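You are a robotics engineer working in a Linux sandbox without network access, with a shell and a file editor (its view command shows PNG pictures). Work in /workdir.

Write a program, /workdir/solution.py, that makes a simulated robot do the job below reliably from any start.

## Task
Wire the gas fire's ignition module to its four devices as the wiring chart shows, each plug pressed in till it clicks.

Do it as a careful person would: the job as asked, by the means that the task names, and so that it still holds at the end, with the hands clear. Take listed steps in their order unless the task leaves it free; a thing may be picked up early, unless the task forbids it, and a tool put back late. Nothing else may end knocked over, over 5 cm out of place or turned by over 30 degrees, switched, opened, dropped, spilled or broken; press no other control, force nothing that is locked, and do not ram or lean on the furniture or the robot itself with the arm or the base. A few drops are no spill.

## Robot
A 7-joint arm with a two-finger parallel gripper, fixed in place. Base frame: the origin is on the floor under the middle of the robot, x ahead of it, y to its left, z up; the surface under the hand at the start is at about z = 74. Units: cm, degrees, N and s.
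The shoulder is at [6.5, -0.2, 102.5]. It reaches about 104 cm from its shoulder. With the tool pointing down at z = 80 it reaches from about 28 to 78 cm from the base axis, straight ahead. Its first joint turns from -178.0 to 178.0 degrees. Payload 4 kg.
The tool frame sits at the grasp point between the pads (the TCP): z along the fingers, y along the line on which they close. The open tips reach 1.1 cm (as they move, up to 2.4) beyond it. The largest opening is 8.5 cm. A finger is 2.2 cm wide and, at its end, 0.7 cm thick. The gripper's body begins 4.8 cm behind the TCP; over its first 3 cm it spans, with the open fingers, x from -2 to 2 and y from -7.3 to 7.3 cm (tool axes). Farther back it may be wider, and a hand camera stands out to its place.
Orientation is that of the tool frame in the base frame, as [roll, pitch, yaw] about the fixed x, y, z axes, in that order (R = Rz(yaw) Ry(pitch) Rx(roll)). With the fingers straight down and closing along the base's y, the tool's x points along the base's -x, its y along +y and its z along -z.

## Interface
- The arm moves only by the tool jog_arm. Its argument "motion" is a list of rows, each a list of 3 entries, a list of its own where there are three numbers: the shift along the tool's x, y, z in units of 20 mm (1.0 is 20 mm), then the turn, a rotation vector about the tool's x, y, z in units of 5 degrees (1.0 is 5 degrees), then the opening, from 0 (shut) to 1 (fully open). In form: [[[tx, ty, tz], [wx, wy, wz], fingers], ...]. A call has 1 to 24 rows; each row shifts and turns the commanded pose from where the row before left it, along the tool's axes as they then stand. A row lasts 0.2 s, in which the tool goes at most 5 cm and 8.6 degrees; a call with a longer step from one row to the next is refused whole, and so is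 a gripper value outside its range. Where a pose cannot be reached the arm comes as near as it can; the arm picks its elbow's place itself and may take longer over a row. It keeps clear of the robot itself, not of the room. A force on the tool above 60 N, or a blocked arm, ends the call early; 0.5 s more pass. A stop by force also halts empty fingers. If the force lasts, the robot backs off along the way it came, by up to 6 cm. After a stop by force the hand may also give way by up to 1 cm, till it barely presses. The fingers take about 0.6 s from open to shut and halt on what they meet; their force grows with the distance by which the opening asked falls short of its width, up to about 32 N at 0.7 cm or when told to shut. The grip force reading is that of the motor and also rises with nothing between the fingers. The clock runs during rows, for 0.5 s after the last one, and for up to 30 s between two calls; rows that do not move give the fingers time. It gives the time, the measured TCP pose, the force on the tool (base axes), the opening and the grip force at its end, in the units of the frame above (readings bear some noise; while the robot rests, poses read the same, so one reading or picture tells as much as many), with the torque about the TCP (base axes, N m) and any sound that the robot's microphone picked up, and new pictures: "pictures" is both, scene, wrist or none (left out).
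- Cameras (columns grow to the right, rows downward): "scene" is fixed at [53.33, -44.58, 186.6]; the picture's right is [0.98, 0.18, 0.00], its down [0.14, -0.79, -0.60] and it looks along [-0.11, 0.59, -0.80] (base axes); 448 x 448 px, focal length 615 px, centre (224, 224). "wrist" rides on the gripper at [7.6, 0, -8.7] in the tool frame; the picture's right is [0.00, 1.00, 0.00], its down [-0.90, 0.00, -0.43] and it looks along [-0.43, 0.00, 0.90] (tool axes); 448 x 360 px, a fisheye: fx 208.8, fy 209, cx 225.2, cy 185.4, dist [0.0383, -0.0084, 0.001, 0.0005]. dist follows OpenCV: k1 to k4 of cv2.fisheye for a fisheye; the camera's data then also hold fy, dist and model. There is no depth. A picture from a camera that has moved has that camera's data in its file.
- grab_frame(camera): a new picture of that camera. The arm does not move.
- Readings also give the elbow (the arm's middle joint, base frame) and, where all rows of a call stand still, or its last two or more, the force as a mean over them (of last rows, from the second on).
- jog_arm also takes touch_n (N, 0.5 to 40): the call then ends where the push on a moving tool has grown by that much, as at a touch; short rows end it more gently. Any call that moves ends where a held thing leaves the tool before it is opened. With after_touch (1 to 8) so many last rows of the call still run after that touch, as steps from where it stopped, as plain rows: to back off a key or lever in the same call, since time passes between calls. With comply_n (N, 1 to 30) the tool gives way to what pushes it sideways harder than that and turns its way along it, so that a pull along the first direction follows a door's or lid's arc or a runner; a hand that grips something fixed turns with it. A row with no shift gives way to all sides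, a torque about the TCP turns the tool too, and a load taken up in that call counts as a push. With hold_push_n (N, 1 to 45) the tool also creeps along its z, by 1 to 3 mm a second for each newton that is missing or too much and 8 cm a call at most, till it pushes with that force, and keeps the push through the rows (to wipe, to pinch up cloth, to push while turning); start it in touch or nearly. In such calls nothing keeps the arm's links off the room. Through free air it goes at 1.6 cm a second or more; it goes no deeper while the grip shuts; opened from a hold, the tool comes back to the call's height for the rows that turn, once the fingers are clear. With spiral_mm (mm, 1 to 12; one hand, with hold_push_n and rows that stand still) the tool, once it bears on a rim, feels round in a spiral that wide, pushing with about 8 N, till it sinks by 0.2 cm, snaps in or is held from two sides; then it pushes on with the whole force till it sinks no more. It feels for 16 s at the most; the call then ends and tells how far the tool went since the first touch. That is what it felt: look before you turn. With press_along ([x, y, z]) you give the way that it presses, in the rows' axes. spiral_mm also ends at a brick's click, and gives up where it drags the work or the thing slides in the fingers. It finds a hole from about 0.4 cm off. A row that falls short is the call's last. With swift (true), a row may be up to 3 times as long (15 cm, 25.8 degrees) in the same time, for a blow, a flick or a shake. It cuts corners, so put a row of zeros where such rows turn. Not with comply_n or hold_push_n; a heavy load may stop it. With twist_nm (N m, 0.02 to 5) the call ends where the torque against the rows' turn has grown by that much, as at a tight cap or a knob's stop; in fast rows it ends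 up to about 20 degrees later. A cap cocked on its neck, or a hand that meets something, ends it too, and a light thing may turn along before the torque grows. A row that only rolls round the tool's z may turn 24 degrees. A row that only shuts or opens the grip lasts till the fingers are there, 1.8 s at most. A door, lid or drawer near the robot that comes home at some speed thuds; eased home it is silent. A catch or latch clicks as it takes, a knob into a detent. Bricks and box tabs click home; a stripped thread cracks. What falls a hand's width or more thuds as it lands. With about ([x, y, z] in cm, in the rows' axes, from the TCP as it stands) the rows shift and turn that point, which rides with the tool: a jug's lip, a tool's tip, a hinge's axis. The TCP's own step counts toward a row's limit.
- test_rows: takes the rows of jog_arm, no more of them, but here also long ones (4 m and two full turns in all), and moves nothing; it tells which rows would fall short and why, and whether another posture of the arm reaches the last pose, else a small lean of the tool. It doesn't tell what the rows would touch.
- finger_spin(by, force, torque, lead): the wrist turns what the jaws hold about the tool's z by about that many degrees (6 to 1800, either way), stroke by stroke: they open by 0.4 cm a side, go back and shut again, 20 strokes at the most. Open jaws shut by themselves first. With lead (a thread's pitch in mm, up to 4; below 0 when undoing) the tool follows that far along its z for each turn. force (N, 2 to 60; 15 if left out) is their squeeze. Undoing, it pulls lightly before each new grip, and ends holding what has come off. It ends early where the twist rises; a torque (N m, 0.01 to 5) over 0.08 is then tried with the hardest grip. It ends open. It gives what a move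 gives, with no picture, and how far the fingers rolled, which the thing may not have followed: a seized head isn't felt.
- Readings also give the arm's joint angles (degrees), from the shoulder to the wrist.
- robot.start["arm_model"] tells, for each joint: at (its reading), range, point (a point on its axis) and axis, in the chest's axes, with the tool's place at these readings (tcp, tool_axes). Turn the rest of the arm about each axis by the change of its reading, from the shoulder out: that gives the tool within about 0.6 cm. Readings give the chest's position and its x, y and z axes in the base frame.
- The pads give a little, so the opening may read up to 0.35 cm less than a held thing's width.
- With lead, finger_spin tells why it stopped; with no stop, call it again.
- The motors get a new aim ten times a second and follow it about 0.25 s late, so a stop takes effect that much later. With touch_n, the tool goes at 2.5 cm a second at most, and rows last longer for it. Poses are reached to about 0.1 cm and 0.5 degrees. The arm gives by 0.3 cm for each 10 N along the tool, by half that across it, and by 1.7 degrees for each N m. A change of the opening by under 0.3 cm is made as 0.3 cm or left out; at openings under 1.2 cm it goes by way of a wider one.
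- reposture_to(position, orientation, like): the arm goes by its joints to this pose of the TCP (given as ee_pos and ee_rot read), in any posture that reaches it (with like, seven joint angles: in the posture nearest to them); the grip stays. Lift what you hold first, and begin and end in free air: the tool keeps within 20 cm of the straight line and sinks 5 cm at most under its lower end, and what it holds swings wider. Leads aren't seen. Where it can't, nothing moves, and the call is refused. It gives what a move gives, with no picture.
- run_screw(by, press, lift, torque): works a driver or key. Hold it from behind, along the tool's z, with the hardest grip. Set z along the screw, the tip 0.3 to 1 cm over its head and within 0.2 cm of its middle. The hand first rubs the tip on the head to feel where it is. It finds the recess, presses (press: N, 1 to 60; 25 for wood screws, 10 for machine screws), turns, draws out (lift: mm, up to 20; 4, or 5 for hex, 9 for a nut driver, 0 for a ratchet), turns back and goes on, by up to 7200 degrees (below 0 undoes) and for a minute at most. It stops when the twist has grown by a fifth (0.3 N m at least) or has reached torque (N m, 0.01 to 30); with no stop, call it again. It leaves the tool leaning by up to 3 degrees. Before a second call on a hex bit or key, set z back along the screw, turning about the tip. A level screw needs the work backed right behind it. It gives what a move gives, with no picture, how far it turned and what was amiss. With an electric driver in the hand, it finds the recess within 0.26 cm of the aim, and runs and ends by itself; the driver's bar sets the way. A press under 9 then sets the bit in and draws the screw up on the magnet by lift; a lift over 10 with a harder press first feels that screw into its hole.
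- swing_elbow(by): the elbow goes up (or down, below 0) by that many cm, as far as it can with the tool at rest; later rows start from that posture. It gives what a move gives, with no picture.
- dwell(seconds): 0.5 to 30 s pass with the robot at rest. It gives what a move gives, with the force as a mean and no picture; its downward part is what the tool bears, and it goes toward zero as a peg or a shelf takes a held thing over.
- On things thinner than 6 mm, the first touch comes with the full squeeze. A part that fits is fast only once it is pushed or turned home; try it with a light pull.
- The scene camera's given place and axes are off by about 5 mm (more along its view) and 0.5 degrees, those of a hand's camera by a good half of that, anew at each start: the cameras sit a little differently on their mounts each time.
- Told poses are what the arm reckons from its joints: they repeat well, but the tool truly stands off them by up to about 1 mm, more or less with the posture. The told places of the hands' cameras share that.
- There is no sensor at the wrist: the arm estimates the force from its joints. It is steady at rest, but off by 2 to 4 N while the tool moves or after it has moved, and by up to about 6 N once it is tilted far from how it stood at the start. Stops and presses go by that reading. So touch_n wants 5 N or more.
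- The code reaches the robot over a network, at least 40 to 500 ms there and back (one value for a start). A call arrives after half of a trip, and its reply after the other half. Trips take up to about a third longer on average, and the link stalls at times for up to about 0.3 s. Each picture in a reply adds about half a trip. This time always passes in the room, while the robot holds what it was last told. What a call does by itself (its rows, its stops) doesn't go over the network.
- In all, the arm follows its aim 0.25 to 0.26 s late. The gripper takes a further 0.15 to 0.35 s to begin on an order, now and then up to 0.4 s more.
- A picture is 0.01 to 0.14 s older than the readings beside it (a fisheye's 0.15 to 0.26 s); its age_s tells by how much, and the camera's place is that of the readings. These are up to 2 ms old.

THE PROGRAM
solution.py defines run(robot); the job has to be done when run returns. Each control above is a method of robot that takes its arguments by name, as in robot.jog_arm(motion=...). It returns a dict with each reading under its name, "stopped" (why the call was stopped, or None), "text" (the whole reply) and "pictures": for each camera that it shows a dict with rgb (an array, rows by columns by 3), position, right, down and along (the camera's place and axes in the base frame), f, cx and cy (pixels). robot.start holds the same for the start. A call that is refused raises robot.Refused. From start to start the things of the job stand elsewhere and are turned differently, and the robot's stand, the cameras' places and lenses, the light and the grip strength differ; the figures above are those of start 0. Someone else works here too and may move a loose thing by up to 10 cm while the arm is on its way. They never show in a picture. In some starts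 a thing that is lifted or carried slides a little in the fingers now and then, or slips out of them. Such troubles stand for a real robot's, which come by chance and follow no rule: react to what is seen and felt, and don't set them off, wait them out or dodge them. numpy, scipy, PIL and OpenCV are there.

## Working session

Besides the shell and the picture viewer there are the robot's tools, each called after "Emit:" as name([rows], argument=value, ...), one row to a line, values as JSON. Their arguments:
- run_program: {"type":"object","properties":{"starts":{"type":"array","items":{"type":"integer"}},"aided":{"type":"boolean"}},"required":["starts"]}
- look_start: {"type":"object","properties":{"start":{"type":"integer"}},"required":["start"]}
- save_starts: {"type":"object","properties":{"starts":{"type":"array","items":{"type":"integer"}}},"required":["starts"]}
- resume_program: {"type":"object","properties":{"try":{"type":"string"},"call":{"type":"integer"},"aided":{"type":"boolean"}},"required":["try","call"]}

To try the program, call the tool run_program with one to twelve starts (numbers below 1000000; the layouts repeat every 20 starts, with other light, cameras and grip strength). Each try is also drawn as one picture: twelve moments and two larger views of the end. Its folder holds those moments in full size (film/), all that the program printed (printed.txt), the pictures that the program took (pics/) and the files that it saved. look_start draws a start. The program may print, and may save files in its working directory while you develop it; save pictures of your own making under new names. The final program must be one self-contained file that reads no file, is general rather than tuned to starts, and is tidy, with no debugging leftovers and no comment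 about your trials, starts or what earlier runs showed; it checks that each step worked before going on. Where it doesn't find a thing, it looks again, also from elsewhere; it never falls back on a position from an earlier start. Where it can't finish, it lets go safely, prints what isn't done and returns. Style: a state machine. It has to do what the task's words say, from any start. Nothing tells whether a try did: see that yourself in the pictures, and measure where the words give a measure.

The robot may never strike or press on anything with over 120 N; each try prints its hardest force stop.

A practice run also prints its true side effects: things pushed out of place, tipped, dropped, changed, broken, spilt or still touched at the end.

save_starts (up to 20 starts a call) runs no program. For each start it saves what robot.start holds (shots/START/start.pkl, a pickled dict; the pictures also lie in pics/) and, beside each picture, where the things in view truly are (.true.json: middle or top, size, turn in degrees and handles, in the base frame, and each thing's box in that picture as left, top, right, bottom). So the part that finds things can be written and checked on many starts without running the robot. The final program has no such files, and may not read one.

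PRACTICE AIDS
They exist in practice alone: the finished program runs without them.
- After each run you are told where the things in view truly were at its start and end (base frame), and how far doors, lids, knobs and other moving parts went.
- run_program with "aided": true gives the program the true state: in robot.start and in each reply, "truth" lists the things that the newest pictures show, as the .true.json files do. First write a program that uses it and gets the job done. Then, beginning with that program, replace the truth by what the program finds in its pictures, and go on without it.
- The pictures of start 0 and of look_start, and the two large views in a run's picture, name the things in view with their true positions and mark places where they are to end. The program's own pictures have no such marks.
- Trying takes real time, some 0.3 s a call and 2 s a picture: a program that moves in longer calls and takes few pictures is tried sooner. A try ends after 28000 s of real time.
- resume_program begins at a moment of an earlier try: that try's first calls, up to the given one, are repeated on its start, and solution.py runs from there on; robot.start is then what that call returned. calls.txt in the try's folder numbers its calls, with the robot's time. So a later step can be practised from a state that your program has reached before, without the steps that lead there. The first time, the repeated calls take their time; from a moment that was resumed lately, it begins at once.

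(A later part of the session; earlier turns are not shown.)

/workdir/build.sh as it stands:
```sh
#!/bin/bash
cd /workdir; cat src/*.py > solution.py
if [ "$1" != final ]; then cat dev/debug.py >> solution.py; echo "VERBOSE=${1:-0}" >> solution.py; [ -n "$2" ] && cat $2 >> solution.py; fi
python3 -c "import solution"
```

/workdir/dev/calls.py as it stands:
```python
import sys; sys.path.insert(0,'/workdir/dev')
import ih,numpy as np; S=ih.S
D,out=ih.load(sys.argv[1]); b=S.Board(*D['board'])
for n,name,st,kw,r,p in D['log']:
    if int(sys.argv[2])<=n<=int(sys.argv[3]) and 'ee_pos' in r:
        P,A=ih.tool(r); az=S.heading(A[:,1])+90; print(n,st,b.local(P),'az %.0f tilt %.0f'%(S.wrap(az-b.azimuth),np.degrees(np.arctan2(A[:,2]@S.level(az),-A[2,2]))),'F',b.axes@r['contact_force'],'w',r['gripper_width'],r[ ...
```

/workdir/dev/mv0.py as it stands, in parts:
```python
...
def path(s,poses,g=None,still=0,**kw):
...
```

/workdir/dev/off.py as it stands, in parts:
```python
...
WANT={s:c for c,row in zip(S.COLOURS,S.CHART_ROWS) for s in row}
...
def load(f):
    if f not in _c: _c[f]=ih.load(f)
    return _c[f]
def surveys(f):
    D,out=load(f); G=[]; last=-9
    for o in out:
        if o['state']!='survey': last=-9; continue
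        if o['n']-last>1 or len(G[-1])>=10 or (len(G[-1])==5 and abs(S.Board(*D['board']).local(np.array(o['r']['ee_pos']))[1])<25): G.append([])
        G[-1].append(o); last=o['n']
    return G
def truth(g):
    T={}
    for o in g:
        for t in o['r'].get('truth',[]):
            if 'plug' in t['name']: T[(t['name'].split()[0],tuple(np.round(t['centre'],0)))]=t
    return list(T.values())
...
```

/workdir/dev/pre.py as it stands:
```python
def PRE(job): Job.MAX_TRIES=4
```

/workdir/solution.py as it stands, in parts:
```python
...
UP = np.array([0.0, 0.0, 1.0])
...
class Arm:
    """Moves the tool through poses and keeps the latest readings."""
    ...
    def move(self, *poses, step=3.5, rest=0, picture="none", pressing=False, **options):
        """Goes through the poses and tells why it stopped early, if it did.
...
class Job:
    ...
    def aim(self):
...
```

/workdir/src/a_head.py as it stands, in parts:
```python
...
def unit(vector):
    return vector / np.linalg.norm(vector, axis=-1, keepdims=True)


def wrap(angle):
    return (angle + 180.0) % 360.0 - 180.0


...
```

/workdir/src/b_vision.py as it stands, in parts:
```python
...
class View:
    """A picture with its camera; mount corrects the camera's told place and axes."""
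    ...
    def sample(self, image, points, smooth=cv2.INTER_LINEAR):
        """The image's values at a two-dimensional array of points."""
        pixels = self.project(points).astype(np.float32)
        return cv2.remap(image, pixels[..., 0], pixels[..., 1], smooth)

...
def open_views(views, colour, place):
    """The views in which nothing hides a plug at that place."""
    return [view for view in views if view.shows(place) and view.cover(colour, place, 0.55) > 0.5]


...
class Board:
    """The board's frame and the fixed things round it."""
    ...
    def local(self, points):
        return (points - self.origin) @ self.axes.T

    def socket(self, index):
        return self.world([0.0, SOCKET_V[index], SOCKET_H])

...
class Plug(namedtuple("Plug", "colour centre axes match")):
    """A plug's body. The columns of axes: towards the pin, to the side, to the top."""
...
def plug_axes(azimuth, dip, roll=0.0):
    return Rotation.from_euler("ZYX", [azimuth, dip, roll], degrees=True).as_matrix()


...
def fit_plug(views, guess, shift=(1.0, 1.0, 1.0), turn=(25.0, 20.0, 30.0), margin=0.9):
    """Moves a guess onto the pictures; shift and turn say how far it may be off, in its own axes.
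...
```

View /workdir/v/a.png

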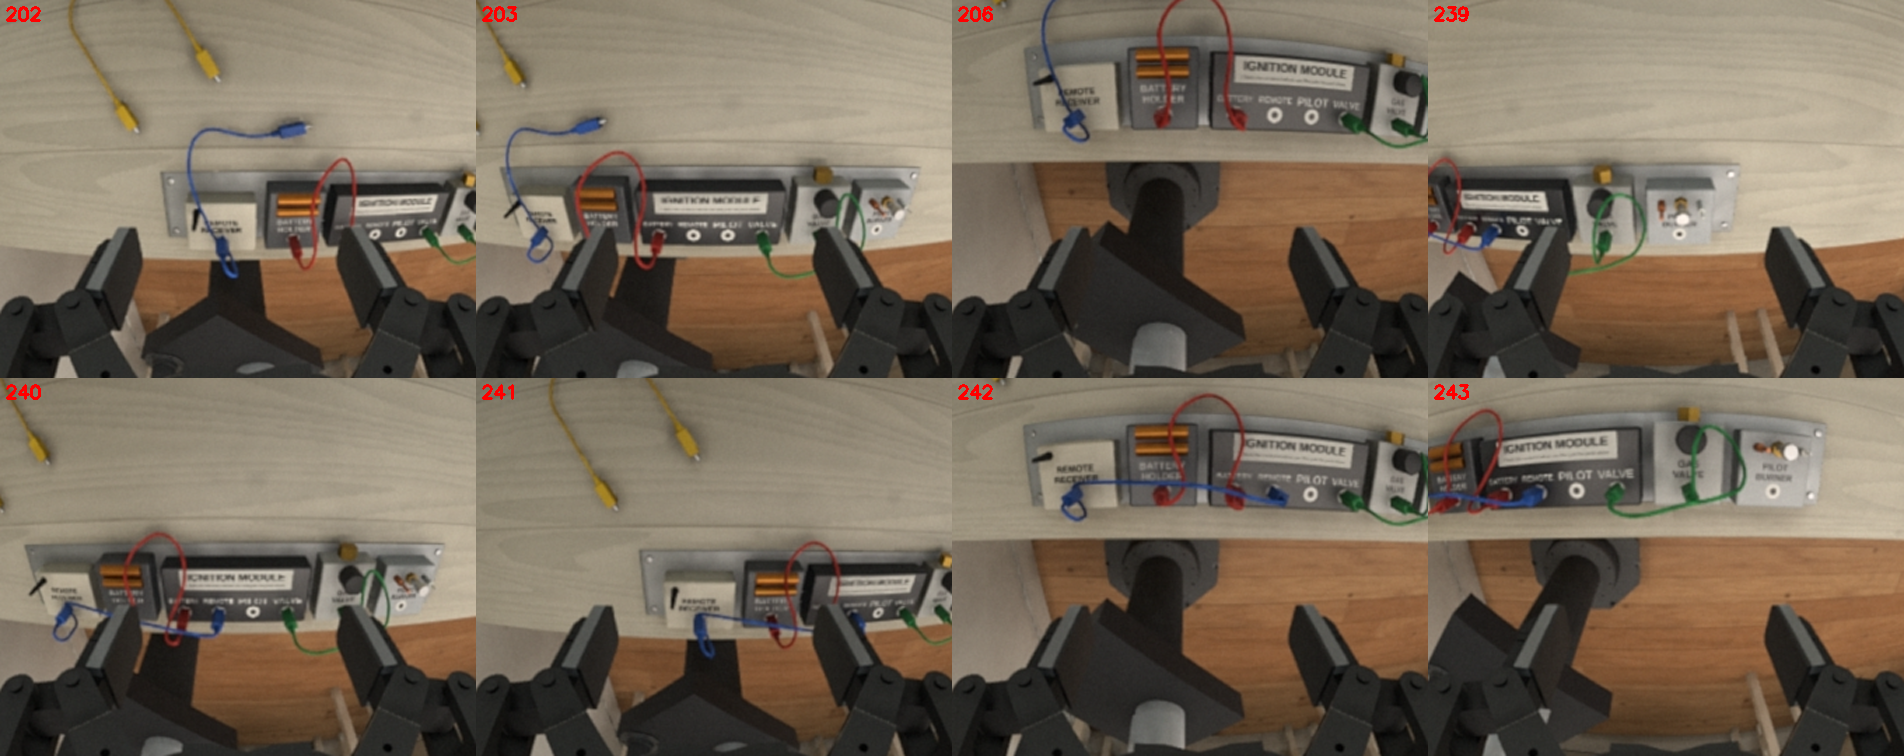

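```bash
cd /workdir && cat > dev/hgt.py <<'E'
import sys,glob; sys.path.insert(0,'/workdir/dev')
import off,ih,numpy as np; S=ih.S
def measure(views,b,k,col,lean):
    c=b.socket(k)+1.5*S.UP
    vs=S.open_views(views,col,c)
    if len(vs)<2: return None
    g=S.Plug(col,c,S.plug_axes(lean,90.0),0.0)
    p,cost=S.fit_plug(vs,g,shift=(0.5,0.1,0.1),turn=(20,3,3),margin=0.7)
    return p,len(vs)
for f in sys.argv[1:]:
    D,out=off.load(f); b=S.Board(*D['board'])
    g=off.surveys(f)[-1]
    views=[S.View(o['pic'],D['mount']) for o in g]; T=off.truth(g); s=''
    for k,col in sorted(off.WANT.items()):
        t=[t for t in T if np.linalg.norm(t['centre']-b.socket(k)-1.5*S.UP)<.6]
        if not t: continue
        m=measure(views,b,k,col,t[0]['yaw'])
        s+=' %d:%s/%.1f'%(k,'%5.2f(%d)'%(b.local(m[0].centre)[2]-5,m[1]) if m else '--',t[0]['centre'][2]-79)
    print(f,s)
E
python3 dev/hgt.py $(ls runs | grep 017_)
```

```text
017_start0  0:-0.01(5)/0.0 1: 0.21(4)/0.2 2: 0.25(4)/0.1 3: 0.35(4)/0.0 4: 0.30(4)/0.0 5: 0.10(4)/0.0 6:--/0.0 7: 0.16(5)/0.0
017_start10  0: 0.09(5)/0.1 1: 0.13(4)/0.0 2: 0.09(4)/0.0 3: 0.29(4)/0.0 4: 0.34(4)/0.1 5: 0.38(3)/0.0 6: 0.16(4)/0.0 7: 0.17(4)/0.0
017_start11  0:-0.01(4)/0.0 1: 0.25(4)/0.0 2:-0.06(4)/0.0 3: 0.29(4)/0.0 4: 0.11(4)/0.0 5: 0.24(3)/0.0 6: 0.14(3)/0.0 7: 0.04(5)/0.1
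017_start12  0:-0.06(5)/0.0 1: 0.76(3)/0.0 2: 0.26(3)/0.0 3: 0.33(4)/0.0 4: 0.59(4)/0.1 5: 0.11(4)/0.0 6: 0.17(2)/0.0 7: 0.15(5)/0.0
017_start14  0: 0.02(5)/0.3 1: 0.40(3)/0.0 2: 0.11(3)/0.0 3: 0.07(4)/0.0 4: 0.29(4)/0.0 5:-0.00(4)/0.0 6: 0.14(4)/0.1 7: 0.17(5)/0.0
017_start2  0:-0.06(5)/0.0 1: 0.22(4)/0.0 2:-0.01(3)/0.1 3: 0.35(4)/0.0 4: 0.34(4)/0.0 5: 0.14(4)/0.0 6:-0.04(2)/0.0 7: 0.19(5)/0.0
017_start3  0: 0.10(5)/0.0 1: 0.18(4)/0.0 2: 0.20(3)/0.1 3: 0.34(4)/0.0 4: 0.38(4)/0.0 5: 0.24(4)/0.1 6: 0.14(4)/0.1 7: 0.25(4)/0.0
017_start5  0: 0.12(5)/0.1 1: 0.03(4)/0.0 2: 0.47(3)/0.0 3: 0.19(4)/0.1 4: 0.42(4)/0.0 5: 0.16(4)/0.0 6: 0.21(4)/0.1 7: 0.25(5)/0.0
017_start6  0:-0.08(5)/0.0 1: 0.17(4)/0.0 2: 0.21(4)/0.0 4: 0.26(4)/0.0 5: 0.03(3)/0.0 6: 0.08(4)/0.0 7: 0.17(5)/0.0
017_start7  0: 0.24(4)/0.0 1: 0.22(4)/0.0 2: 0.25(4)/0.0 4: 0.36(4)/0.0 5: 0.07(4)/0.0 6: 0.10(2)/0.0 7: 0.19(5)/0.1
017_start8  0: 0.05(5)/0.0 1: 0.26(4)/0.0 2: 0.23(3)/0.0 3: 0.23(3)/0.0 4: 0.25(4)/0.1 5:-0.04(4)/0.0 6: 0.22(4)/0.0 7: 0.15(5)/0.1
017_start9  0: 0.15(5)/0.1 1: 0.20(4)/0.0 2:-0.03(4)/0.0 3: 0.18(4)/0.0 4: 0.43(4)/0.0 5: 0.19(4)/0.0 6: 0.26(4)/0.0 7: 0.33(5)/0.0
```

```bash
cd /workdir && cat > dev/hgt2.py <<'E'
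import sys,glob; sys.path.insert(0,'/workdir/dev')
import off,ih,cv2,numpy as np; S=ih.S
f=sys.argv[1]; ks=[int(k) for k in sys.argv[2].split(',')]
D,out=off.load(f); b=S.Board(*D['board']); G=off.surveys(f)
rows=[]
for g in (G[int(sys.argv[3])],G[-1]):
  for k in ks:
    views=[S.View(o['pic'],D['mount']) for o in g[:5]]
    views.sort(key=lambda v:tuple(np.round(b.local(v.position)[:2]/5)))
    ims=[]
    for v in views:
        c=b.socket(k); d=S.unit((c-v.position)*[1,1,0]); side=np.cross(S.UP,d)
        hh,ss=np.arange(6,-2,-.03),np.arange(2.5,-2.5,-.03)
        pts=c+hh[:,None,None]*S.UP+ss[None,:,None]*side
        im=v.sample(v.rgb,pts,cv2.INTER_CUBIC)[...,::-1].copy()
        im=(255*(im/255.)**.7).astype(np.uint8)
        cv2.putText(im,'%.0f deg'%np.degrees(np.arccos(-S.unit(c-v.position)[2])),(3,15),0,.5,(0,0,255),1)
        for h in (0,2.95): cv2.line(im,(0,int((6-h)/.03)),(15,int((6-h)/.03)),(255,0,255),1)
        ims.append(im)
    rows.append(np.hstack(ims))
n=len(ks)
cv2.imwrite('v/a.png',np.vstack([np.hstack([rows[i],rows[n+i]]) for i in range(n)]))
E
python3 dev/hgt2.py 017_start14 0,1,2,5 5
```

```text
(no output)
```

View /workdir/v/a.png

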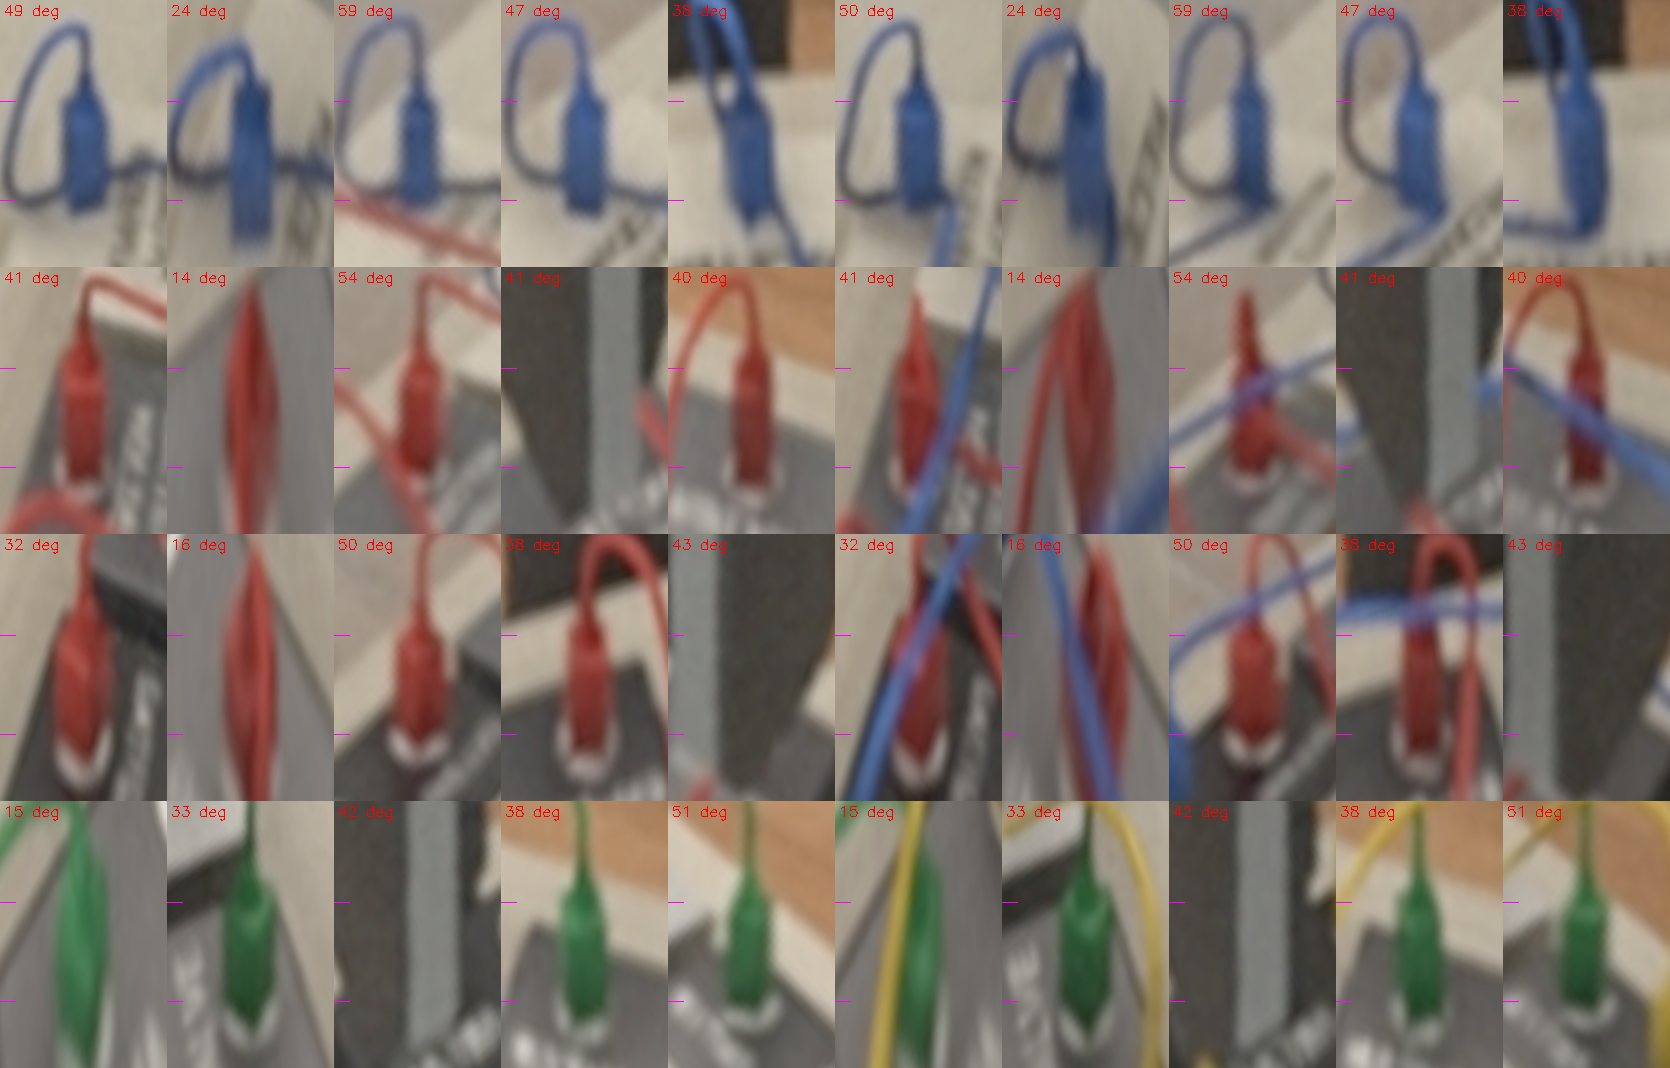

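```bash
cd /workdir && sed -n '36,50p' runs/017_start14/printed.txt | cut -c1-200; python3 dev/calls.py 017_start14 160 186 | cut -c1-70; python3 - <<'E'
import sys; sys.path.insert(0,'/workdir/dev')
import ih,numpy as np; S=ih.S
D,out=ih.load('017_start14'); b=S.Board(*D['board']); last=None
for n,name,st,kw,r,p in D['log']:
    if 150<n<207:
        ts=[(b.local(np.array(t['centre'])).round(1).tolist(),round(S.wrap(t['yaw']-90-b.azimuth)),t['tilt']) for t in r.get('truth',[]) if t['name']=='blue plug']
        if ts!=last: print(n,st,ts)
        last=ts
E
grep -h -A4 "SOCKET [07] " runs/017_*/printed.txt | grep "pick\|carry" | cut -c1-150 | head -70
```

```text
  SOCKET 0 try 1 b [21.08  3.    0.63] az-173 dip0 m0.84 | err [-0.04  0.01  0.03] ang 1 tilt 90 cost 4.3
    pick tilt 0 open 3.0 cost 0.0 az -173; seat [26.5 12. ] az -75 straight 156 cost 3.3
    check_grip #163: w 1.32 reserve 0.79 face [ 1.5  -1.31  0.11] true off [ 0.03 -0.04  0.07] tilt 89 
    carry [([23.0, 12.0, 4.0], -36), ([6.0, 18.0, 6.0], 122), ([0.0, 22.0, 5.0], 122)] room/slack/drag [ 1.18 29.12  0.  ] maxF 3
    aim #169: w 1.32 reserve 0.83 face [ 1.5  -1.27  0.18] true off [0.09 0.13 0.05] tilt 1 lean 122
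    SWEPT 169 187
    press: -0.49/-1 0.24/-1s 0.23/5 0.35/10 0.38/14 0.50/21 0.70/23 0.84/26! 0.89/30
[survey] #199
    b [13.24 14.37  0.66] az-77 dip-5 m0.80 | err [-0.03  0.02  0.06] ang 175 tilt 90
    t=475 filled [0, 1, 2, 5, 6] loops {'r': '10/-1..11', 'b': '10/-0..13', 'g': '11/-2..1'} h [('b', 0.1, 4), ('g', 0.1, 1)]
  SOCKET 3 try 1 b [13.21 14.39  0.63] az-76 dip0 m0.82 | err [-0.07  0.01  0.03] ang 179 tilt 90 cost 1.8
    pick tilt 0 open 3.0 cost 0.3 az -76; seat [19. 12.] az -75 straight -90 cost 0.8
    check_grip #216: w 1.28 reserve -0.64 face [ 1.5  -1.32  0.01] true off [0.05 0.   0.07] tilt 92 
    check_grip #219: w 1.32 reserve 0.99 face [ 1.5  -1.36 -0.01] true off [ 0.1  -0.    0.07] tilt 90 
    carry [([16.0, 10.0, 4.0], -82), ([6.0, 6.0, 9.0], -108), ([0.0, 2.0, 5.0], -108)] room/slack/drag [ 1.38 46.18  0.  ] maxF 9
160 lean_back [26.67 11.65  2.75] az -75 tilt 0 F [0.78 2.76 1.3 ] w 1
161 lean_back [25.91 13.97  2.56] az -75 tilt 57 F [2.47 0.36 2.  ] w 
162 lean_back [25.93 14.01  2.52] az -75 tilt 57 F [-0.07 -1.63  4.7 ]
163 lean_back [26.01 14.08  2.53] az -75 tilt 57 F [ 0.92 -2.9   1.5 ]
165 carry [20.3  13.28  7.49] az -36 tilt 30 F [-0.21 -0.5   1.2 ] w 1
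166 carry [12.19 16.93  9.11] az 46 tilt -3 F [ 2.26  1.13 -0.1 ] w 1.
167 carry [ 4.75 20.2  10.53] az 121 tilt -33 F [ 0.57 -0.14 -1.4 ] w 
168 carry [-1.06 24.07  9.5 ] az 122 tilt -33 F [-0.35  0.07 -0.3 ] w 
169 aim [-0.99 24.14  9.49] az 122 tilt -33 F [-0.92  1.06  0.2 ] w 1.
170 clear_socket [-1.12 24.08  8.25] az 122 tilt -33 F [-0.92  1.63 -1
171 clear_socket [ 0.85 23.96  8.22] az 121 tilt -33 F [2.62 0.21 0.9 
172 clear_socket [-1.12 24.02  8.33] az 122 tilt -33 F [1.06 0.21 0.4 
173 clear_socket [-3.09 24.03  8.21] az 122 tilt -33 F [ 1.7  -0.42  0
174 clear_socket [-1.16 24.04  8.22] az 121 tilt -33 F [-0.07  0.92 -3
175 clear_socket [-1.12 25.35  8.2 ] az 122 tilt -33 F [ 0.99 -0.42 -0
176 clear_socket [-1.2  23.92  8.28] az 122 tilt -33 F [-0.21  1.2  -1
177 clear_socket [-1.16 22.82  8.25] az 121 tilt -33 F [ 1.06 -1.91 -1
178 clear_socket [-1.06 24.04  8.27] az 122 tilt -33 F [-0.78  1.91 -1
179 clear_socket [-1.16 24.05  8.28] az 122 tilt -33 F [ 0.71  0.85 -0
180 clear_socket [ 1.89 24.    8.24] az 122 tilt -33 F [-0.57  0.99 -1
181 clear_socket [-1.18 24.08  8.25] az 122 tilt -33 F [ 0.85 -0.71 -0
182 clear_socket [-4.14 24.04  8.28] az 122 tilt -33 F [ 0.21  0.5  -0
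183 clear_socket [-1.15 23.92  8.21] az 122 tilt -33 F [-0.42  0.71  0
184 clear_socket [-1.13 25.84  8.27] az 121 tilt -33 F [ 0.57 -1.98 -0
185 clear_socket [-1.1  23.97  8.21] az 122 tilt -33 F [ 0.92 -0.35 -1
186 clear_socket [-1.15 22.27  8.28] az 122 tilt -33 F [-0.28 -0.42  0
151 survey [([19.6, 13.9, 0.6], -172, 90), ([21.1, 3.0, 0.6], -172, 90)]
157 take [([19.6, 13.9, 0.6], -172, 90), ([21.1, 3.1, 0.7], -173, 90)]
158 set_down [([19.6, 13.9, 0.6], -172, 90), ([26.5, 11.9, 2.0], -76, 92)]
159 set_down [([19.6, 13.9, 0.6], -172, 90), ([26.5, 12.1, 0.7], -75, 93)]
160 lean_back [([19.6, 13.9, 0.6], -172, 90), ([26.5, 12.2, 0.7], -80, 88)]
161 lean_back [([19.6, 13.9, 0.6], -172, 90), ([26.3, 12.1, 0.7], -83, 89)]
162 lean_back [([19.6, 13.9, 0.6], -172, 90), ([26.3, 12.0, 0.7], -83, 89)]
163 lean_back [([19.6, 13.9, 0.6], -172, 90), ([26.5, 12.2, 0.7], -76, 89)]
165 carry [([19.7, 14.4, 0.6], -128, 90), ([21.1, 12.7, 4.9], -36, 62)]
166 carry [([18.4, 15.3, 0.6], -104, 90), ([11.8, 16.6, 6.4], 45, 29)]
167 carry [([14.0, 14.8, 0.6], 71, 90), ([5.7, 18.6, 8.5], 121, 1)]
168 carry [([13.8, 14.3, 0.6], 93, 90), ([-0.1, 22.5, 7.4], 121, 1)]
169 aim [([13.8, 14.3, 0.6], 93, 90), ([0.0, 22.6, 7.4], 121, 1)]
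170 clear_socket [([13.8, 14.3, 0.6], 93, 90), ([-0.2, 22.5, 6.2], 121, 1)]
171 clear_socket [([13.8, 14.3, 0.6], 93, 90), ([1.8, 22.4, 6.2], 121, 1)]
172 clear_socket [([13.8, 14.3, 0.6], 93, 90), ([-0.2, 22.5, 6.3], 121, 1)]
173 clear_socket [([13.7, 14.3, 0.6], 102, 90), ([-2.2, 22.5, 6.2], 121, 1)]
174 clear_socket [([13.7, 14.3, 0.6], 102, 90), ([-0.2, 22.5, 6.2], 121, 1)]
175 clear_socket [([13.7, 14.3, 0.6], 102, 90), ([-0.2, 23.8, 6.1], 121, 1)]
176 clear_socket [([13.7, 14.3, 0.6], 102, 90), ([-0.2, 22.4, 6.2], 121, 1)]
177 clear_socket [([13.7, 14.3, 0.6], 102, 90), ([-0.2, 21.2, 6.2], 121, 1)]
178 clear_socket [([13.7, 14.3, 0.6], 102, 90), ([-0.1, 22.5, 6.2], 121, 1)]
179 clear_socket [([13.7, 14.3, 0.6], 102, 90), ([-0.2, 22.5, 6.2], 121, 1)]
180 clear_socket [([13.5, 14.4, 0.6], 93, 90), ([2.8, 22.5, 6.2], 121, 1)]
181 clear_socket [([13.5, 14.4, 0.6], 92, 90), ([-0.3, 22.6, 6.2], 121, 1)]
182 clear_socket [([13.2, 14.3, 0.6], 105, 90), ([-3.2, 22.5, 6.2], 121, 1)]
183 clear_socket [([13.2, 14.3, 0.6], 105, 90), ([-0.2, 22.4, 6.2], 122, 1)]
184 clear_socket [([13.2, 14.3, 0.6], 105, 90), ([-0.3, 24.3, 6.2], 121, 1)]
185 clear_socket [([13.2, 14.3, 0.6], 105, 90), ([-0.1, 22.5, 6.2], 122, 1)]
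186 clear_socket [([13.2, 14.3, 0.6], 105, 90), ([-0.2, 20.7, 6.2], 121, 1)]
187 clear_socket [([13.2, 14.3, 0.6], 104, 90), ([-0.2, 22.5, 6.2], 121, 1)]
188 press [([13.2, 14.3, 0.6], 104, 90), ([-0.2, 22.5, 6.4], 122, 1)]
189 press [([13.2, 14.3, 0.6], 104, 90), ([-0.1, 22.5, 5.7], 122, 1)]
191 press [([13.2, 14.3, 0.6], 104, 90), ([-0.1, 22.5, 5.6], 122, 2)]
192 press [([13.2, 14.3, 0.6], 104, 90), ([-0.1, 22.5, 5.5], 122, 2)]
193 press [([13.2, 14.3, 0.6], 104, 90), ([-0.1, 22.5, 5.4], 121, 2)]
194 press [([13.2, 14.3, 0.6], 104, 90), ([-0.1, 22.5, 5.2], 121, 2)]
195 press [([13.2, 14.3, 0.6], 104, 90), ([-0.1, 22.5, 5.1], 121, 2)]
196 press [([13.2, 14.3, 0.6], 104, 90), ([-0.1, 22.5, 5.0], 121, 2)]
197 let_go [([13.2, 14.3, 0.6], 104, 90), ([-0.1, 22.5, 5.1], 121, 1)]
198 let_go [([13.2, 14.3, 0.6], 104, 90), ([0.1, 22.4, 5.1], 121, 4)]
    pick tilt 0 open 3.0 cost 0.0 az -164; seat [22.  8.] az -90 straight 146 cost 2.2
    carry [([18.0, 9.0, 14.0], -47), ([0.0, 22.0, 6.0], 125), ([0.0, 22.0, 5.0], 125)] room/slack/drag [ 1.24 27.25  0.  ] maxF 5
    pick tilt 0 open 3.0 cost 1.0 az 180; seat [ 23.5 -24. ] az -30 straight -116 cost 5.8
    carry [([21.0, -26.0, 4.0], -46), ([2.0, -29.0, 6.0], -109), ([0.0, -23.0, 5.0], -109)] room/slack/drag [ 1.44 20.95  0.  ] maxF 4
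    pick tilt 0 open 3.0 cost 0.0 az 174; seat [16. 10.] az 120 straight 120 cost 0.4
    carry [([13.0, 13.0, 4.0], 120), ([6.0, 18.0, 6.0], 117), ([0.0, 22.0, 5.0], 117)] room/slack/drag [ 1.71 23.19  0.  ] maxF 3
    pick tilt 0 open 3.0 cost 0.9 az -148; seat [ 16. -32.] az -120 straight -117 cost 2.9
    carry [([12.0, -33.0, 4.0], -120), ([2.0, -29.0, 6.0], -122), ([-0.0, -22.0, 5.0], -122)] room/slack/drag [ 1.47 41.6   0.  ] maxF 2
    pick tilt 0 open 3.0 cost 0.0 az 185; seat [16. 14.] az 120 straight 130 cost 0.8
    pick tilt 0 open 3.0 cost 0.0 az -166; seat [ 16. -12.] az -120 straight -119 cost 2.3
    carry [([12.0, -15.0, 9.0], -120), ([2.0, -16.0, 6.0], -122), ([-0.0, -22.0, 5.0], -122)] room/slack/drag [ 1.4 24.3  0. ] maxF 3
    pick tilt 0 open 3.0 cost 0.0 az -176; seat [19. -2.] az -105 straight 127 cost 2.5
    carry [([17.0, -0.0, 4.0], -61), ([11.0, 15.0, 6.0], 116), ([-0.0, 22.0, 5.0], 116)] room/slack/drag [ 1.09 14.33  0.  ] maxF 2
    pick tilt 0 open 3.0 cost 1.0 az 188; seat [ 23.5 -30. ] az -30 straight -123 cost 6.4
    carry [([21.0, -31.0, 4.0], -46), ([2.0, -29.0, 6.0], -112), ([0.0, -22.0, 5.0], -112)] room/slack/drag [ 1.29 22.22  0.  ] maxF 1
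    pick tilt 0 open 3.0 cost 0.0 az -173; seat [26.5 12. ] az -75 straight 156 cost 3.3
    carry [([23.0, 12.0, 4.0], -36), ([6.0, 18.0, 6.0], 122), ([0.0, 22.0, 5.0], 122)] room/slack/drag [ 1.18 29.12  0.  ] maxF 3
    pick tilt 0 open 3.0 cost 0.0 az -150; seat [ 14.5 -26. ] az -105 straight -115 cost 3.7
    carry [([12.0, -29.0, 4.0], -108), ([2.0, -29.0, 6.0], -117), ([-0.0, -22.0, 5.0], -117)] room/slack/drag [ 1.36 14.24  0.  ] maxF 3
    pick tilt 0 open 3.0 cost 0.0 az 179; seat [23.5 14. ] az 105 straight 136 cost 1.1
    carry [([20.0, 16.0, 4.0], 107), ([6.0, 18.0, 6.0], 116), ([0.0, 22.0, 5.0], 116)] room/slack/drag [ 0.65 18.45  0.  ] maxF 2
    pick tilt 0 open 3.0 cost 1.0 az 158; seat [ 25. -28.] az -30 straight -123 cost 5.2
    carry [([22.0, -29.0, 4.0], -46), ([2.0, -29.0, 6.0], -112), ([-0.0, -22.0, 5.0], -112)] room/slack/drag [ 1.49 21.34  0.  ] maxF 2
    pick tilt 0 open 3.0 cost 0.0 az -177; seat [22.  6.] az -90 straight 140 cost 5.3
    pick tilt 0 open 3.0 cost 1.0 az 161; seat [ 19. -28.] az 15 straight -116 cost 6.0
    carry [([17.0, -26.0, 9.0], -11), ([-0.0, -22.0, 9.0], -114), ([-0.0, -22.0, 5.0], -114)] room/slack/drag [ 1.25 19.99  0.  ] maxF 3
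    pick tilt 0 open 3.0 cost 0.0 az 59; seat [17.5 18. ] az 75 straight 80 cost 4.2
    carry [([16.0, 20.0, 4.0], 82), ([6.0, 18.0, 6.0], 109), ([0.0, 22.0, 5.0], 109)] room/slack/drag [ 1.51 22.55  0.  ] maxF 4
    pick tilt 0 open 3.0 cost 0.0 az -180; seat [ 16. -12.] az -120 straight -117 cost 2.1
    carry [([12.0, -15.0, 9.0], -120), ([2.0, -16.0, 6.0], -120), ([-0.0, -23.0, 5.0], -120)] room/slack/drag [ 1.42 36.    0.  ] maxF 4
    pick tilt 0 open 3.0 cost 0.0 az -99; seat [17.5  6. ] az -75 straight 123 cost 5.5
    carry [([17.0, 6.0, 9.0], -39), ([11.0, 15.0, 6.0], 107), ([-0.0, 22.0, 5.0], 107)] room/slack/drag [1.43 8.93 0.  ] maxF 3
    pick tilt 0 open 3.0 cost 0.4 az -162; seat [ 16. -26.] az -120 straight -117 cost 2.4
    carry [([12.0, -28.0, 4.0], -119), ([2.0, -29.0, 6.0], -116), ([0.0, -23.0, 5.0], -116)] room/slack/drag [ 1.38 30.4   0.  ] maxF 2
    pick tilt 0 open 3.0 cost 0.0 az 163; seat [16. 14.] az 120 straight 125 cost 2.4
    pick tilt 0 open 3.0 cost 1.0 az 151; seat [ 22. -22.] az -45 straight -118 cost 4.7
    pick tilt 0 open 3.0 cost 0.0 az -28; seat [ 17.5 -28. ] az -75 straight -121 cost 0.8
    carry [([16.0, -29.0, 4.0], -84), ([7.0, -22.0, 12.0], -119), ([0.0, -22.0, 5.0], -119)] room/slack/drag [ 0.97 28.61  0.  ] maxF 3
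    pick tilt 0 open 3.0 cost 0.0 az -114; seat [16.  4.] az -90 straight 125 cost 5.0
    carry [([15.0, 4.0, 4.0], -49), ([11.0, 15.0, 6.0], 115), ([0.0, 22.0, 5.0], 115)] room/slack/drag [ 1.4  28.41  0.  ] maxF 5
    pick tilt 0 open 3.0 cost 0.0 az -47; seat [23.5 12. ] az -0 straight 124 cost 5.1
    carry [([21.0, 14.0, 4.0], 23), ([0.0, 22.0, 6.0], 115), ([0.0, 22.0, 5.0], 115)] room/slack/drag [ 1.26 28.07  0.  ] maxF 4
    pick tilt 0 open 3.0 cost 0.0 az -165; seat [ 14.5 -20. ] az -105 straight -115 cost 3.1
    carry [([11.0, -22.0, 9.0], -107), ([-0.0, -22.0, 9.0], -113), ([-0.0, -22.0, 5.0], -113)] room/slack/drag [ 1.37 18.51  0.  ] maxF 4
    pick tilt 0 open 3.0 cost 0.9 az 166; seat [16. 30.] az 120 straight 133 cost 0.8
    carry [([13.0, 29.0, 4.0], 120), ([6.0, 18.0, 6.0], 120), ([0.0, 22.0, 5.0], 120)] room/slack/drag [ 1.1  35.95  0.  ] maxF 1
    pick tilt 0 open 3.0 cost 0.0 az -171; seat [ 16. -22.] az -120 straight -116 cost 1.9
    carry [([13.0, -24.0, 4.0], -120), ([7.0, -23.0, 12.0], -122), ([-0.0, -22.0, 5.0], -122)] room/slack/drag [ 1.26 32.15  0.  ] maxF 2
```

```bash
cd /workdir && cat dev/x3.py | head -30; cat > dev/x4.py <<'E'
def run(robot):
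    arm=Arm(robot); arm.opening=0.0
    def tr(): 
        ts=[t for t in arm.reply.get('truth',[]) if t['name']=='blue plug']
        t=max(ts,key=lambda t:t['centre'][2]) if ts else None
        return (t['centre'][2],t['foot_top_z']) if t else None
    p=arm.pose
    for sign,n in ((1,26),(-1,30)):
        for k in range(n):
            arm.heard=''
            arm.move(p._replace(p=arm.aim[0]+sign*0.07*UP),pressing=True,rest=2)
            print('%.2f F %.0f'%(arm.position[2],arm.force[2]),tr(),arm.heard)
            if arm.heard and sign>0 or arm.force[2]>40: break
E
cat src/*.py dev/x4.py > solution.py
```

```text
def run(robot):
    L=_Log(robot)
    arm=Arm(L); arm.opening=0
    b=Board(46.85,18.6,74.,44.97); top=arm.pose; az=top.azimuth
    ims=[]
    def shot(s):
        im=cv2.resize(arm.reply['pictures']['wrist']['rgb'][120:260,155:295,::-1],None,fx=2.8,fy=2.8,interpolation=cv2.INTER_CUBIC); cv2.putText(im,s,(5,15),0,.5,(0,0,255)); ims.append(im); print(s,b.local(arm.position),arm.force)
    at=lambda h,ahead=0,side=0: top.shifted((h-1.5)*UP+ahead*level(az)+side*level(az+90))
    arm.go(at(.8),step=.6,picture='wrist',within=.1); shot('hover')
    arm.go(at(.2),step=.6,picture='wrist',within=.1); shot('low')
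    arm.move(at(-.3),step=.3,picture='wrist',touch_n=7); shot('in')
    arm.go(at(.2),step=.6,within=.1)
    arm.move(at(.2,0,-2),step=.6,picture='wrist'); shot('back side')
    arm.move(at(.2,0,2),step=.6,picture='wrist'); shot('front side')
    arm.go(at(.2),step=.6,picture='wrist',within=.1); shot('mid')
    arm.move(at(-.3),step=.3,picture='wrist',touch_n=7); shot('in')
    arm.go(at(.2),step=.6,within=.1)
    arm.move(at(.2,0,-4),step=.6,picture='wrist'); shot('back side 4')
    arm.go(at(.2),step=.6,picture='wrist',within=.1); shot('mid')
    arm.move(at(-.3),step=.3,picture='wrist',touch_n=7); shot('in')
    arm.go(at(.2),step=.6,within=.1)
    arm.move(at(.2,0,-2),at(.2,-2,-1.5),at(.2,-2,1.5),step=.6,picture='wrist'); shot('round')
    arm.go(at(.2),step=.6,picture='wrist',within=.1); shot('mid')
    cv2.imwrite('sheet.png',np.vstack([np.hstack(ims[k:k+4]) for k in range(0,12,4)]))
```

Emit:
resume_program(try="017_start14", call=197, aided=true)

```text
start 14: the program ran to its end; ended at 504 s after 43 calls; force stops 0; side effects: gc blue plug b is still touched; picture: runs/018_start14/film.png
truly, at the start (base frame, cm): red lead middle [72.3, 29.7, 74.3]; red plug middle [60.8, 31.0, 74.6], turned -68.0 degrees; red plug middle [64.9, 20.8, 74.6], turned -68.0 degrees; blue lead middle [61.5, 46.1, 74.3]; blue plug middle [50.9, 42.3, 74.6], turned -37.0 degrees; blue plug middle [59.7, 35.6, 74.6], turned -37.0 degrees; yellow lead middle [41.9, 61.2, 74.3]; yellow plug middle [34.0, 52.7, 74.6], turned -15.0 degrees; yellow plug middle [44.7, 49.9, 74.6], turned -15.0 degrees; green lead middle [85.0, 25.8, 74.3]; green plug middle [76.2, 18.4, 74.6], turned -22.0 degrees; green plug middle [86.4, 14.3, 74.6], turned -22.0 degrees
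truly, at the end (base frame, cm): red lead middle [43.6, 29.5, 81.5]; red plug middle [37.3, 28.2, 79.0], turned -116.0 degrees; red plug middle [42.4, 23.1, 79.0], turned 122.0 degrees; blue lead middle [34.7, 38.7, 77.7]; blue plug middle [46.1, 38.1, 74.6], turned -121.0 degrees; blue plug middle [30.9, 34.5, 79.1], turned -104.0 degrees; yellow lead middle [41.9, 61.2, 74.3]; yellow plug middle [34.0, 52.7, 74.6], turned -15.0 degrees; yellow plug middle [44.7, 49.9, 74.6], turned -15.0 degrees; green lead middle [57.9, 10.4, 82.1]; green plug middle [56.4, 9.0, 79.1], turned -19.0 degrees; green plug middle [51.3, 14.1, 79.0], turned -13.0 degrees
81.14 F -1 (79.1, [76.6, 81.6]) 
81.16 F -2 (79.1, [76.6, 81.6]) 
81.28 F -3 (79.2, [76.8, 81.7]) 
81.28 F -3 (79.2, [76.8, 81.7]) 
81.29 F -5 (79.2, [76.8, 81.7]) 
81.35 F -7 (79.3, [76.8, 81.8]) 
81.35 F -7 (79.3, [76.8, 81.8]) 
81.44 F -8 (79.4, [76.9, 81.9]) 
81.45 F -8 (79.4, [76.9, 81.9]) 
81.45 F -11 (79.4, [76.9, 81.9]) 
81.45 F -13 (79.4, [76.9, 81.9]) 
81.45 F -13 (79.4, [76.9, 81.9]) 
82.04 F -4 (80.0, [77.5, 82.5]) heard: pop
82.04 F -2 (80.0, [77.5, 82.5]) 
81.95 F -1 (79.9, [77.4, 82.4]) 
81.93 F 2 (79.9, [77.4, 82.4]) 
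81.93 F 2 (79.9, [77.4, 82.4]) 
81.88 F 2 (79.9, [77.4, 82.4]) 
81.88 F 3 (79.8, [77.3, 82.4]) 
81.79 F 6 (79.8, [77.3, 82.3]) 
81.78 F 7 (79.8, [77.3, 82.3]) 
81.72 F 8 (79.7, [77.2, 82.2]) 
81.72 F 8 (79.7, [77.2, 82.2]) 
81.71 F 9 (79.7, [77.2, 82.2]) 
81.64 F 10 (79.6, [77.1, 82.1]) 
81.62 F 12 (79.6, [77.1, 82.1]) 
81.60 F 14 (79.6, [77.1, 82.1]) 
81.60 F 14 (79.6, [77.1, 82.1]) 
81.57 F 16 (79.5, [77.0, 82.1]) 
81.56 F 16 (79.5, [77.0, 82.0]) 
81.52 F 18 (79.5, [77.0, 82.0]) 
81.51 F 18 (79.5, [77.0, 82.0]) 
81.48 F 20 (79.5, [77.0, 82.0]) 
81.47 F 21 (79.5, [77.0, 82.0]) 
81.43 F 22 (79.4, [76.9, 81.9]) 
81.43 F 22 (79.4, [76.9, 81.9]) 
81.28 F 20 (79.3, [76.8, 81.8]) 
81.27 F 21 (79.3, [76.8, 81.8]) 
81.21 F 22 (79.2, [76.7, 81.7]) 
81.17 F 22 (79.2, [76.7, 81.7]) 
81.16 F 23 (79.2, [76.7, 81.7]) heard: snap
81.10 F 24 (79.1, [76.6, 81.6]) 
81.10 F 25 (79.1, [76.6, 81.6])
```

```bash
cd /workdir && ./build.sh 0 dev/pre.py && sed -n '/SOCKET 0/,/SOCKET 7/p' runs/017_start6/printed.txt | cut -c1-210; python3 - <<'E'
import sys; sys.path.insert(0,'/workdir/dev')
import off,cv2,numpy as np
G=off.surveys('017_start6'); ims=[]
for g in G:
    if 250<g[0]['n']<360:
        b=off.S.Board(*off.load('017_start6')[0]['board'])
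        o=min(g,key=lambda o:np.linalg.norm(b.local(np.array(o['r']['ee_pos']))[:2]-[14,0]))
        o2=min(g,key=lambda o:np.linalg.norm(b.local(np.array(o['r']['ee_pos']))[:2]-[-1,11]))
        col=[]
        for o,(r,c) in ((o,(slice(70,260),slice(40,260))),(o2,(slice(20,210),slice(80,300)))):
            im=cv2.resize(o['pic']['rgb'][r,c,::-1],None,fx=2,fy=2,interpolation=cv2.INTER_CUBIC); cv2.putText(im,str(o['n']),(5,20),0,.6,(0,0,255),2); col.append(im)
        ims.append(np.vstack(col))
print(len(ims)); cv2.imwrite('v/a.png',np.hstack(ims[:5]))
E
```

```text
  SOCKET 0 try 1 b [17.65  2.53  0.63] az-99 dip0 m0.91 | err [0.13 0.05 0.03] ang 0 tilt 90 cost 6.4
    pick tilt 0 open 3.0 cost 0.0 az -99; seat [17.5  6. ] az -75 straight 123 cost 5.5
    check_grip #215: w 1.32 reserve 0.15 face [ 1.5  -1.31  0.04] true off [ 0.15 -0.03  0.07] tilt 90 
    check_grip #218: w 1.32 reserve 1.05 face [ 1.5  -1.37  0.04] true off [ 0.06 -0.07  0.07] tilt 90 
    carry [([17.0, 6.0, 9.0], -39), ([11.0, 15.0, 6.0], 107), ([-0.0, 22.0, 5.0], 107)] room/slack/drag [1.43 8.93 0.  ] maxF 3
    aim #223: w 1.32 reserve 1.01 face [ 1.5 -1.3  0.1] true off [0.09 0.21 0.05] tilt 1 lean 107
    SWEPT 223 241
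    press: -0.53/-2 0.29/-4s 0.28/3 0.31/11 0.40/15 0.72/15 0.88/18! 0.89/27
[survey] #252
    b [ 8.1  11.08  1.28] az-80 dip15 m0.86 | err [0.11 0.04 0.08] ang 152 tilt 77
    t=590 filled [0, 1, 2, 5, 6] loops {'r': '9/-1..7', 'b': '10/-8..0', 'g': '13/-10..1'} h []
[survey] #260
    b [ 8.07 11.05  1.23] az-80 dip13 m0.83 | err [0.09 0.   0.03] ang 153 tilt 77
    t=618 filled [0, 1, 2, 5, 6] loops {'r': '9/-1..8', 'b': '11/-5..8', 'g': '14/-8..0'} h []
      #272 jog_ t=638 p=[36.69  4.44 79.89] F=[0.  0.7 1.7] w=3.00 J=[-12  30 -26 130  30  26 -74] stopped in row 7: the force on the tool changed by as much as was asked; the commanded pose now lies on the row
  FETCH 3 [ 5.36 19.45  5.94] tilt 0.0 to [array([ 5.36, 19.45, 16.  ]), array([16.42, 19.6 , 16.  ]), array([12.8 , 20.24,  5.35])] cost 17.4 w 2.97
[survey] #275
    b [ 8.08 13.66  3.66] az-126 dip-19 m0.76 | err [0.11 0.11 0.26] ang 133 tilt 99
    t=678 filled [0, 1, 2, 5, 6] loops {'r': '10/-1..9', 'b': '11/-1..7', 'g': '14/-8..0'} h []
[survey] #283
    b [ 8.04 13.59  3.45] az-126 dip-12 m0.60 | err [0.07 0.04 0.05] ang 136 tilt 99
    t=707 filled [0, 1, 2, 5, 6] loops {'r': '9/-1..10', 'b': '10/-1..13', 'g': '14/-9..0'} h []
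  FETCH 3 [12.28 20.76  4.66] tilt 0.0 to [array([12.28, 20.76, 16.  ]), array([16.42, 19.6 , 16.  ]), array([12.8 , 20.24,  5.35])] cost 13.3 w 3.03
[survey] #299
    b [15.73 21.55  1.1 ] az47 dip28 m0.93 | err [ 0.19  0.07 -0.2 ] ang 77 tilt 63
    b [-0.07 22.71  4.67] az126 dip85 m0.84 | err [ 0.09  0.2  -0.33] ang 5 tilt 0
    t=772 filled [0, 1, 2, 5, 6] loops {'r': '10/-0..8', 'b': '10/-0..13', 'g': '12/-10..0'} h []
  SOCKET 3 try 3 b [15.65 21.53  1.12] az46 dip27 m0.89 | err [ 0.11  0.05 -0.18] ang 78 tilt 63 cost 3.8
    pick tilt 12 open 3.0 cost 0.5 az 46; seat [19. 16.] az 60 straight -90 cost 2.4
      #315 jog_ t=794 p=[49.79 -0.25 77.  ] F=[-2.2  1.5 -0.6] w=1.29 J=[-62  64 -54 119  33  14  58] stopped in row 4: the force on the tool changed by as much as was asked; the commanded pose now lies on the 
    check_grip #318: w 1.29 reserve 0.05 face [ 1.5  -1.55  0.01] true off [-0.17  0.04  0.37] tilt 102 
    FLATTEN 0.82 2.40/0 3.27/-1 3.27/-0 3.17/4 3.11/10 3.08/15 3.02/21 2.96/25 2.88/30 2.93/1 3.11/3
    check_grip #329: w 0.00 reserve 0.05 face None true off [-1.98  0.59 -0.75] tilt 90 
check_grip: the plug is not in the jaws
[recover] #329
[survey] #330
    b [17.24 13.42  0.98] az3 dip15 m0.95 | err [ 0.17  0.04 -0.12] ang 86 tilt 74
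    b [-0.06 22.69  4.71] az128 dip85 m0.89 | err [ 0.1   0.18 -0.29] ang 4 tilt 1
    t=842 filled [0, 1, 2, 5, 6] loops {'r': '9/-0..8', 'b': '11/-0..14', 'g': '13/-10..-0'} h []
  FETCH 3 [13.   16.75  6.17] tilt 0.0 to [array([13.  , 16.75, 16.  ]), array([16.42, 19.6 , 16.  ]), array([12.8 , 20.24,  5.35])] cost 3.3 w 2.97
[survey] #344
    b [17.71 18.43  1.14] az26 dip21 m0.95 | err [ 0.15  0.05 -0.06] ang 82 tilt 68
    t=900 filled [0, 1, 2, 5, 6] loops {'r': '10/-1..8', 'b': '10/-0..15', 'g': '12/-11..0'} h []
  SOCKET 7 try 1 y [19.39 22.46  0.63] az-162 dip0 m0.91 | err [0.25 0.07 0.03] ang 1 tilt 90 cost 5.5
7
```

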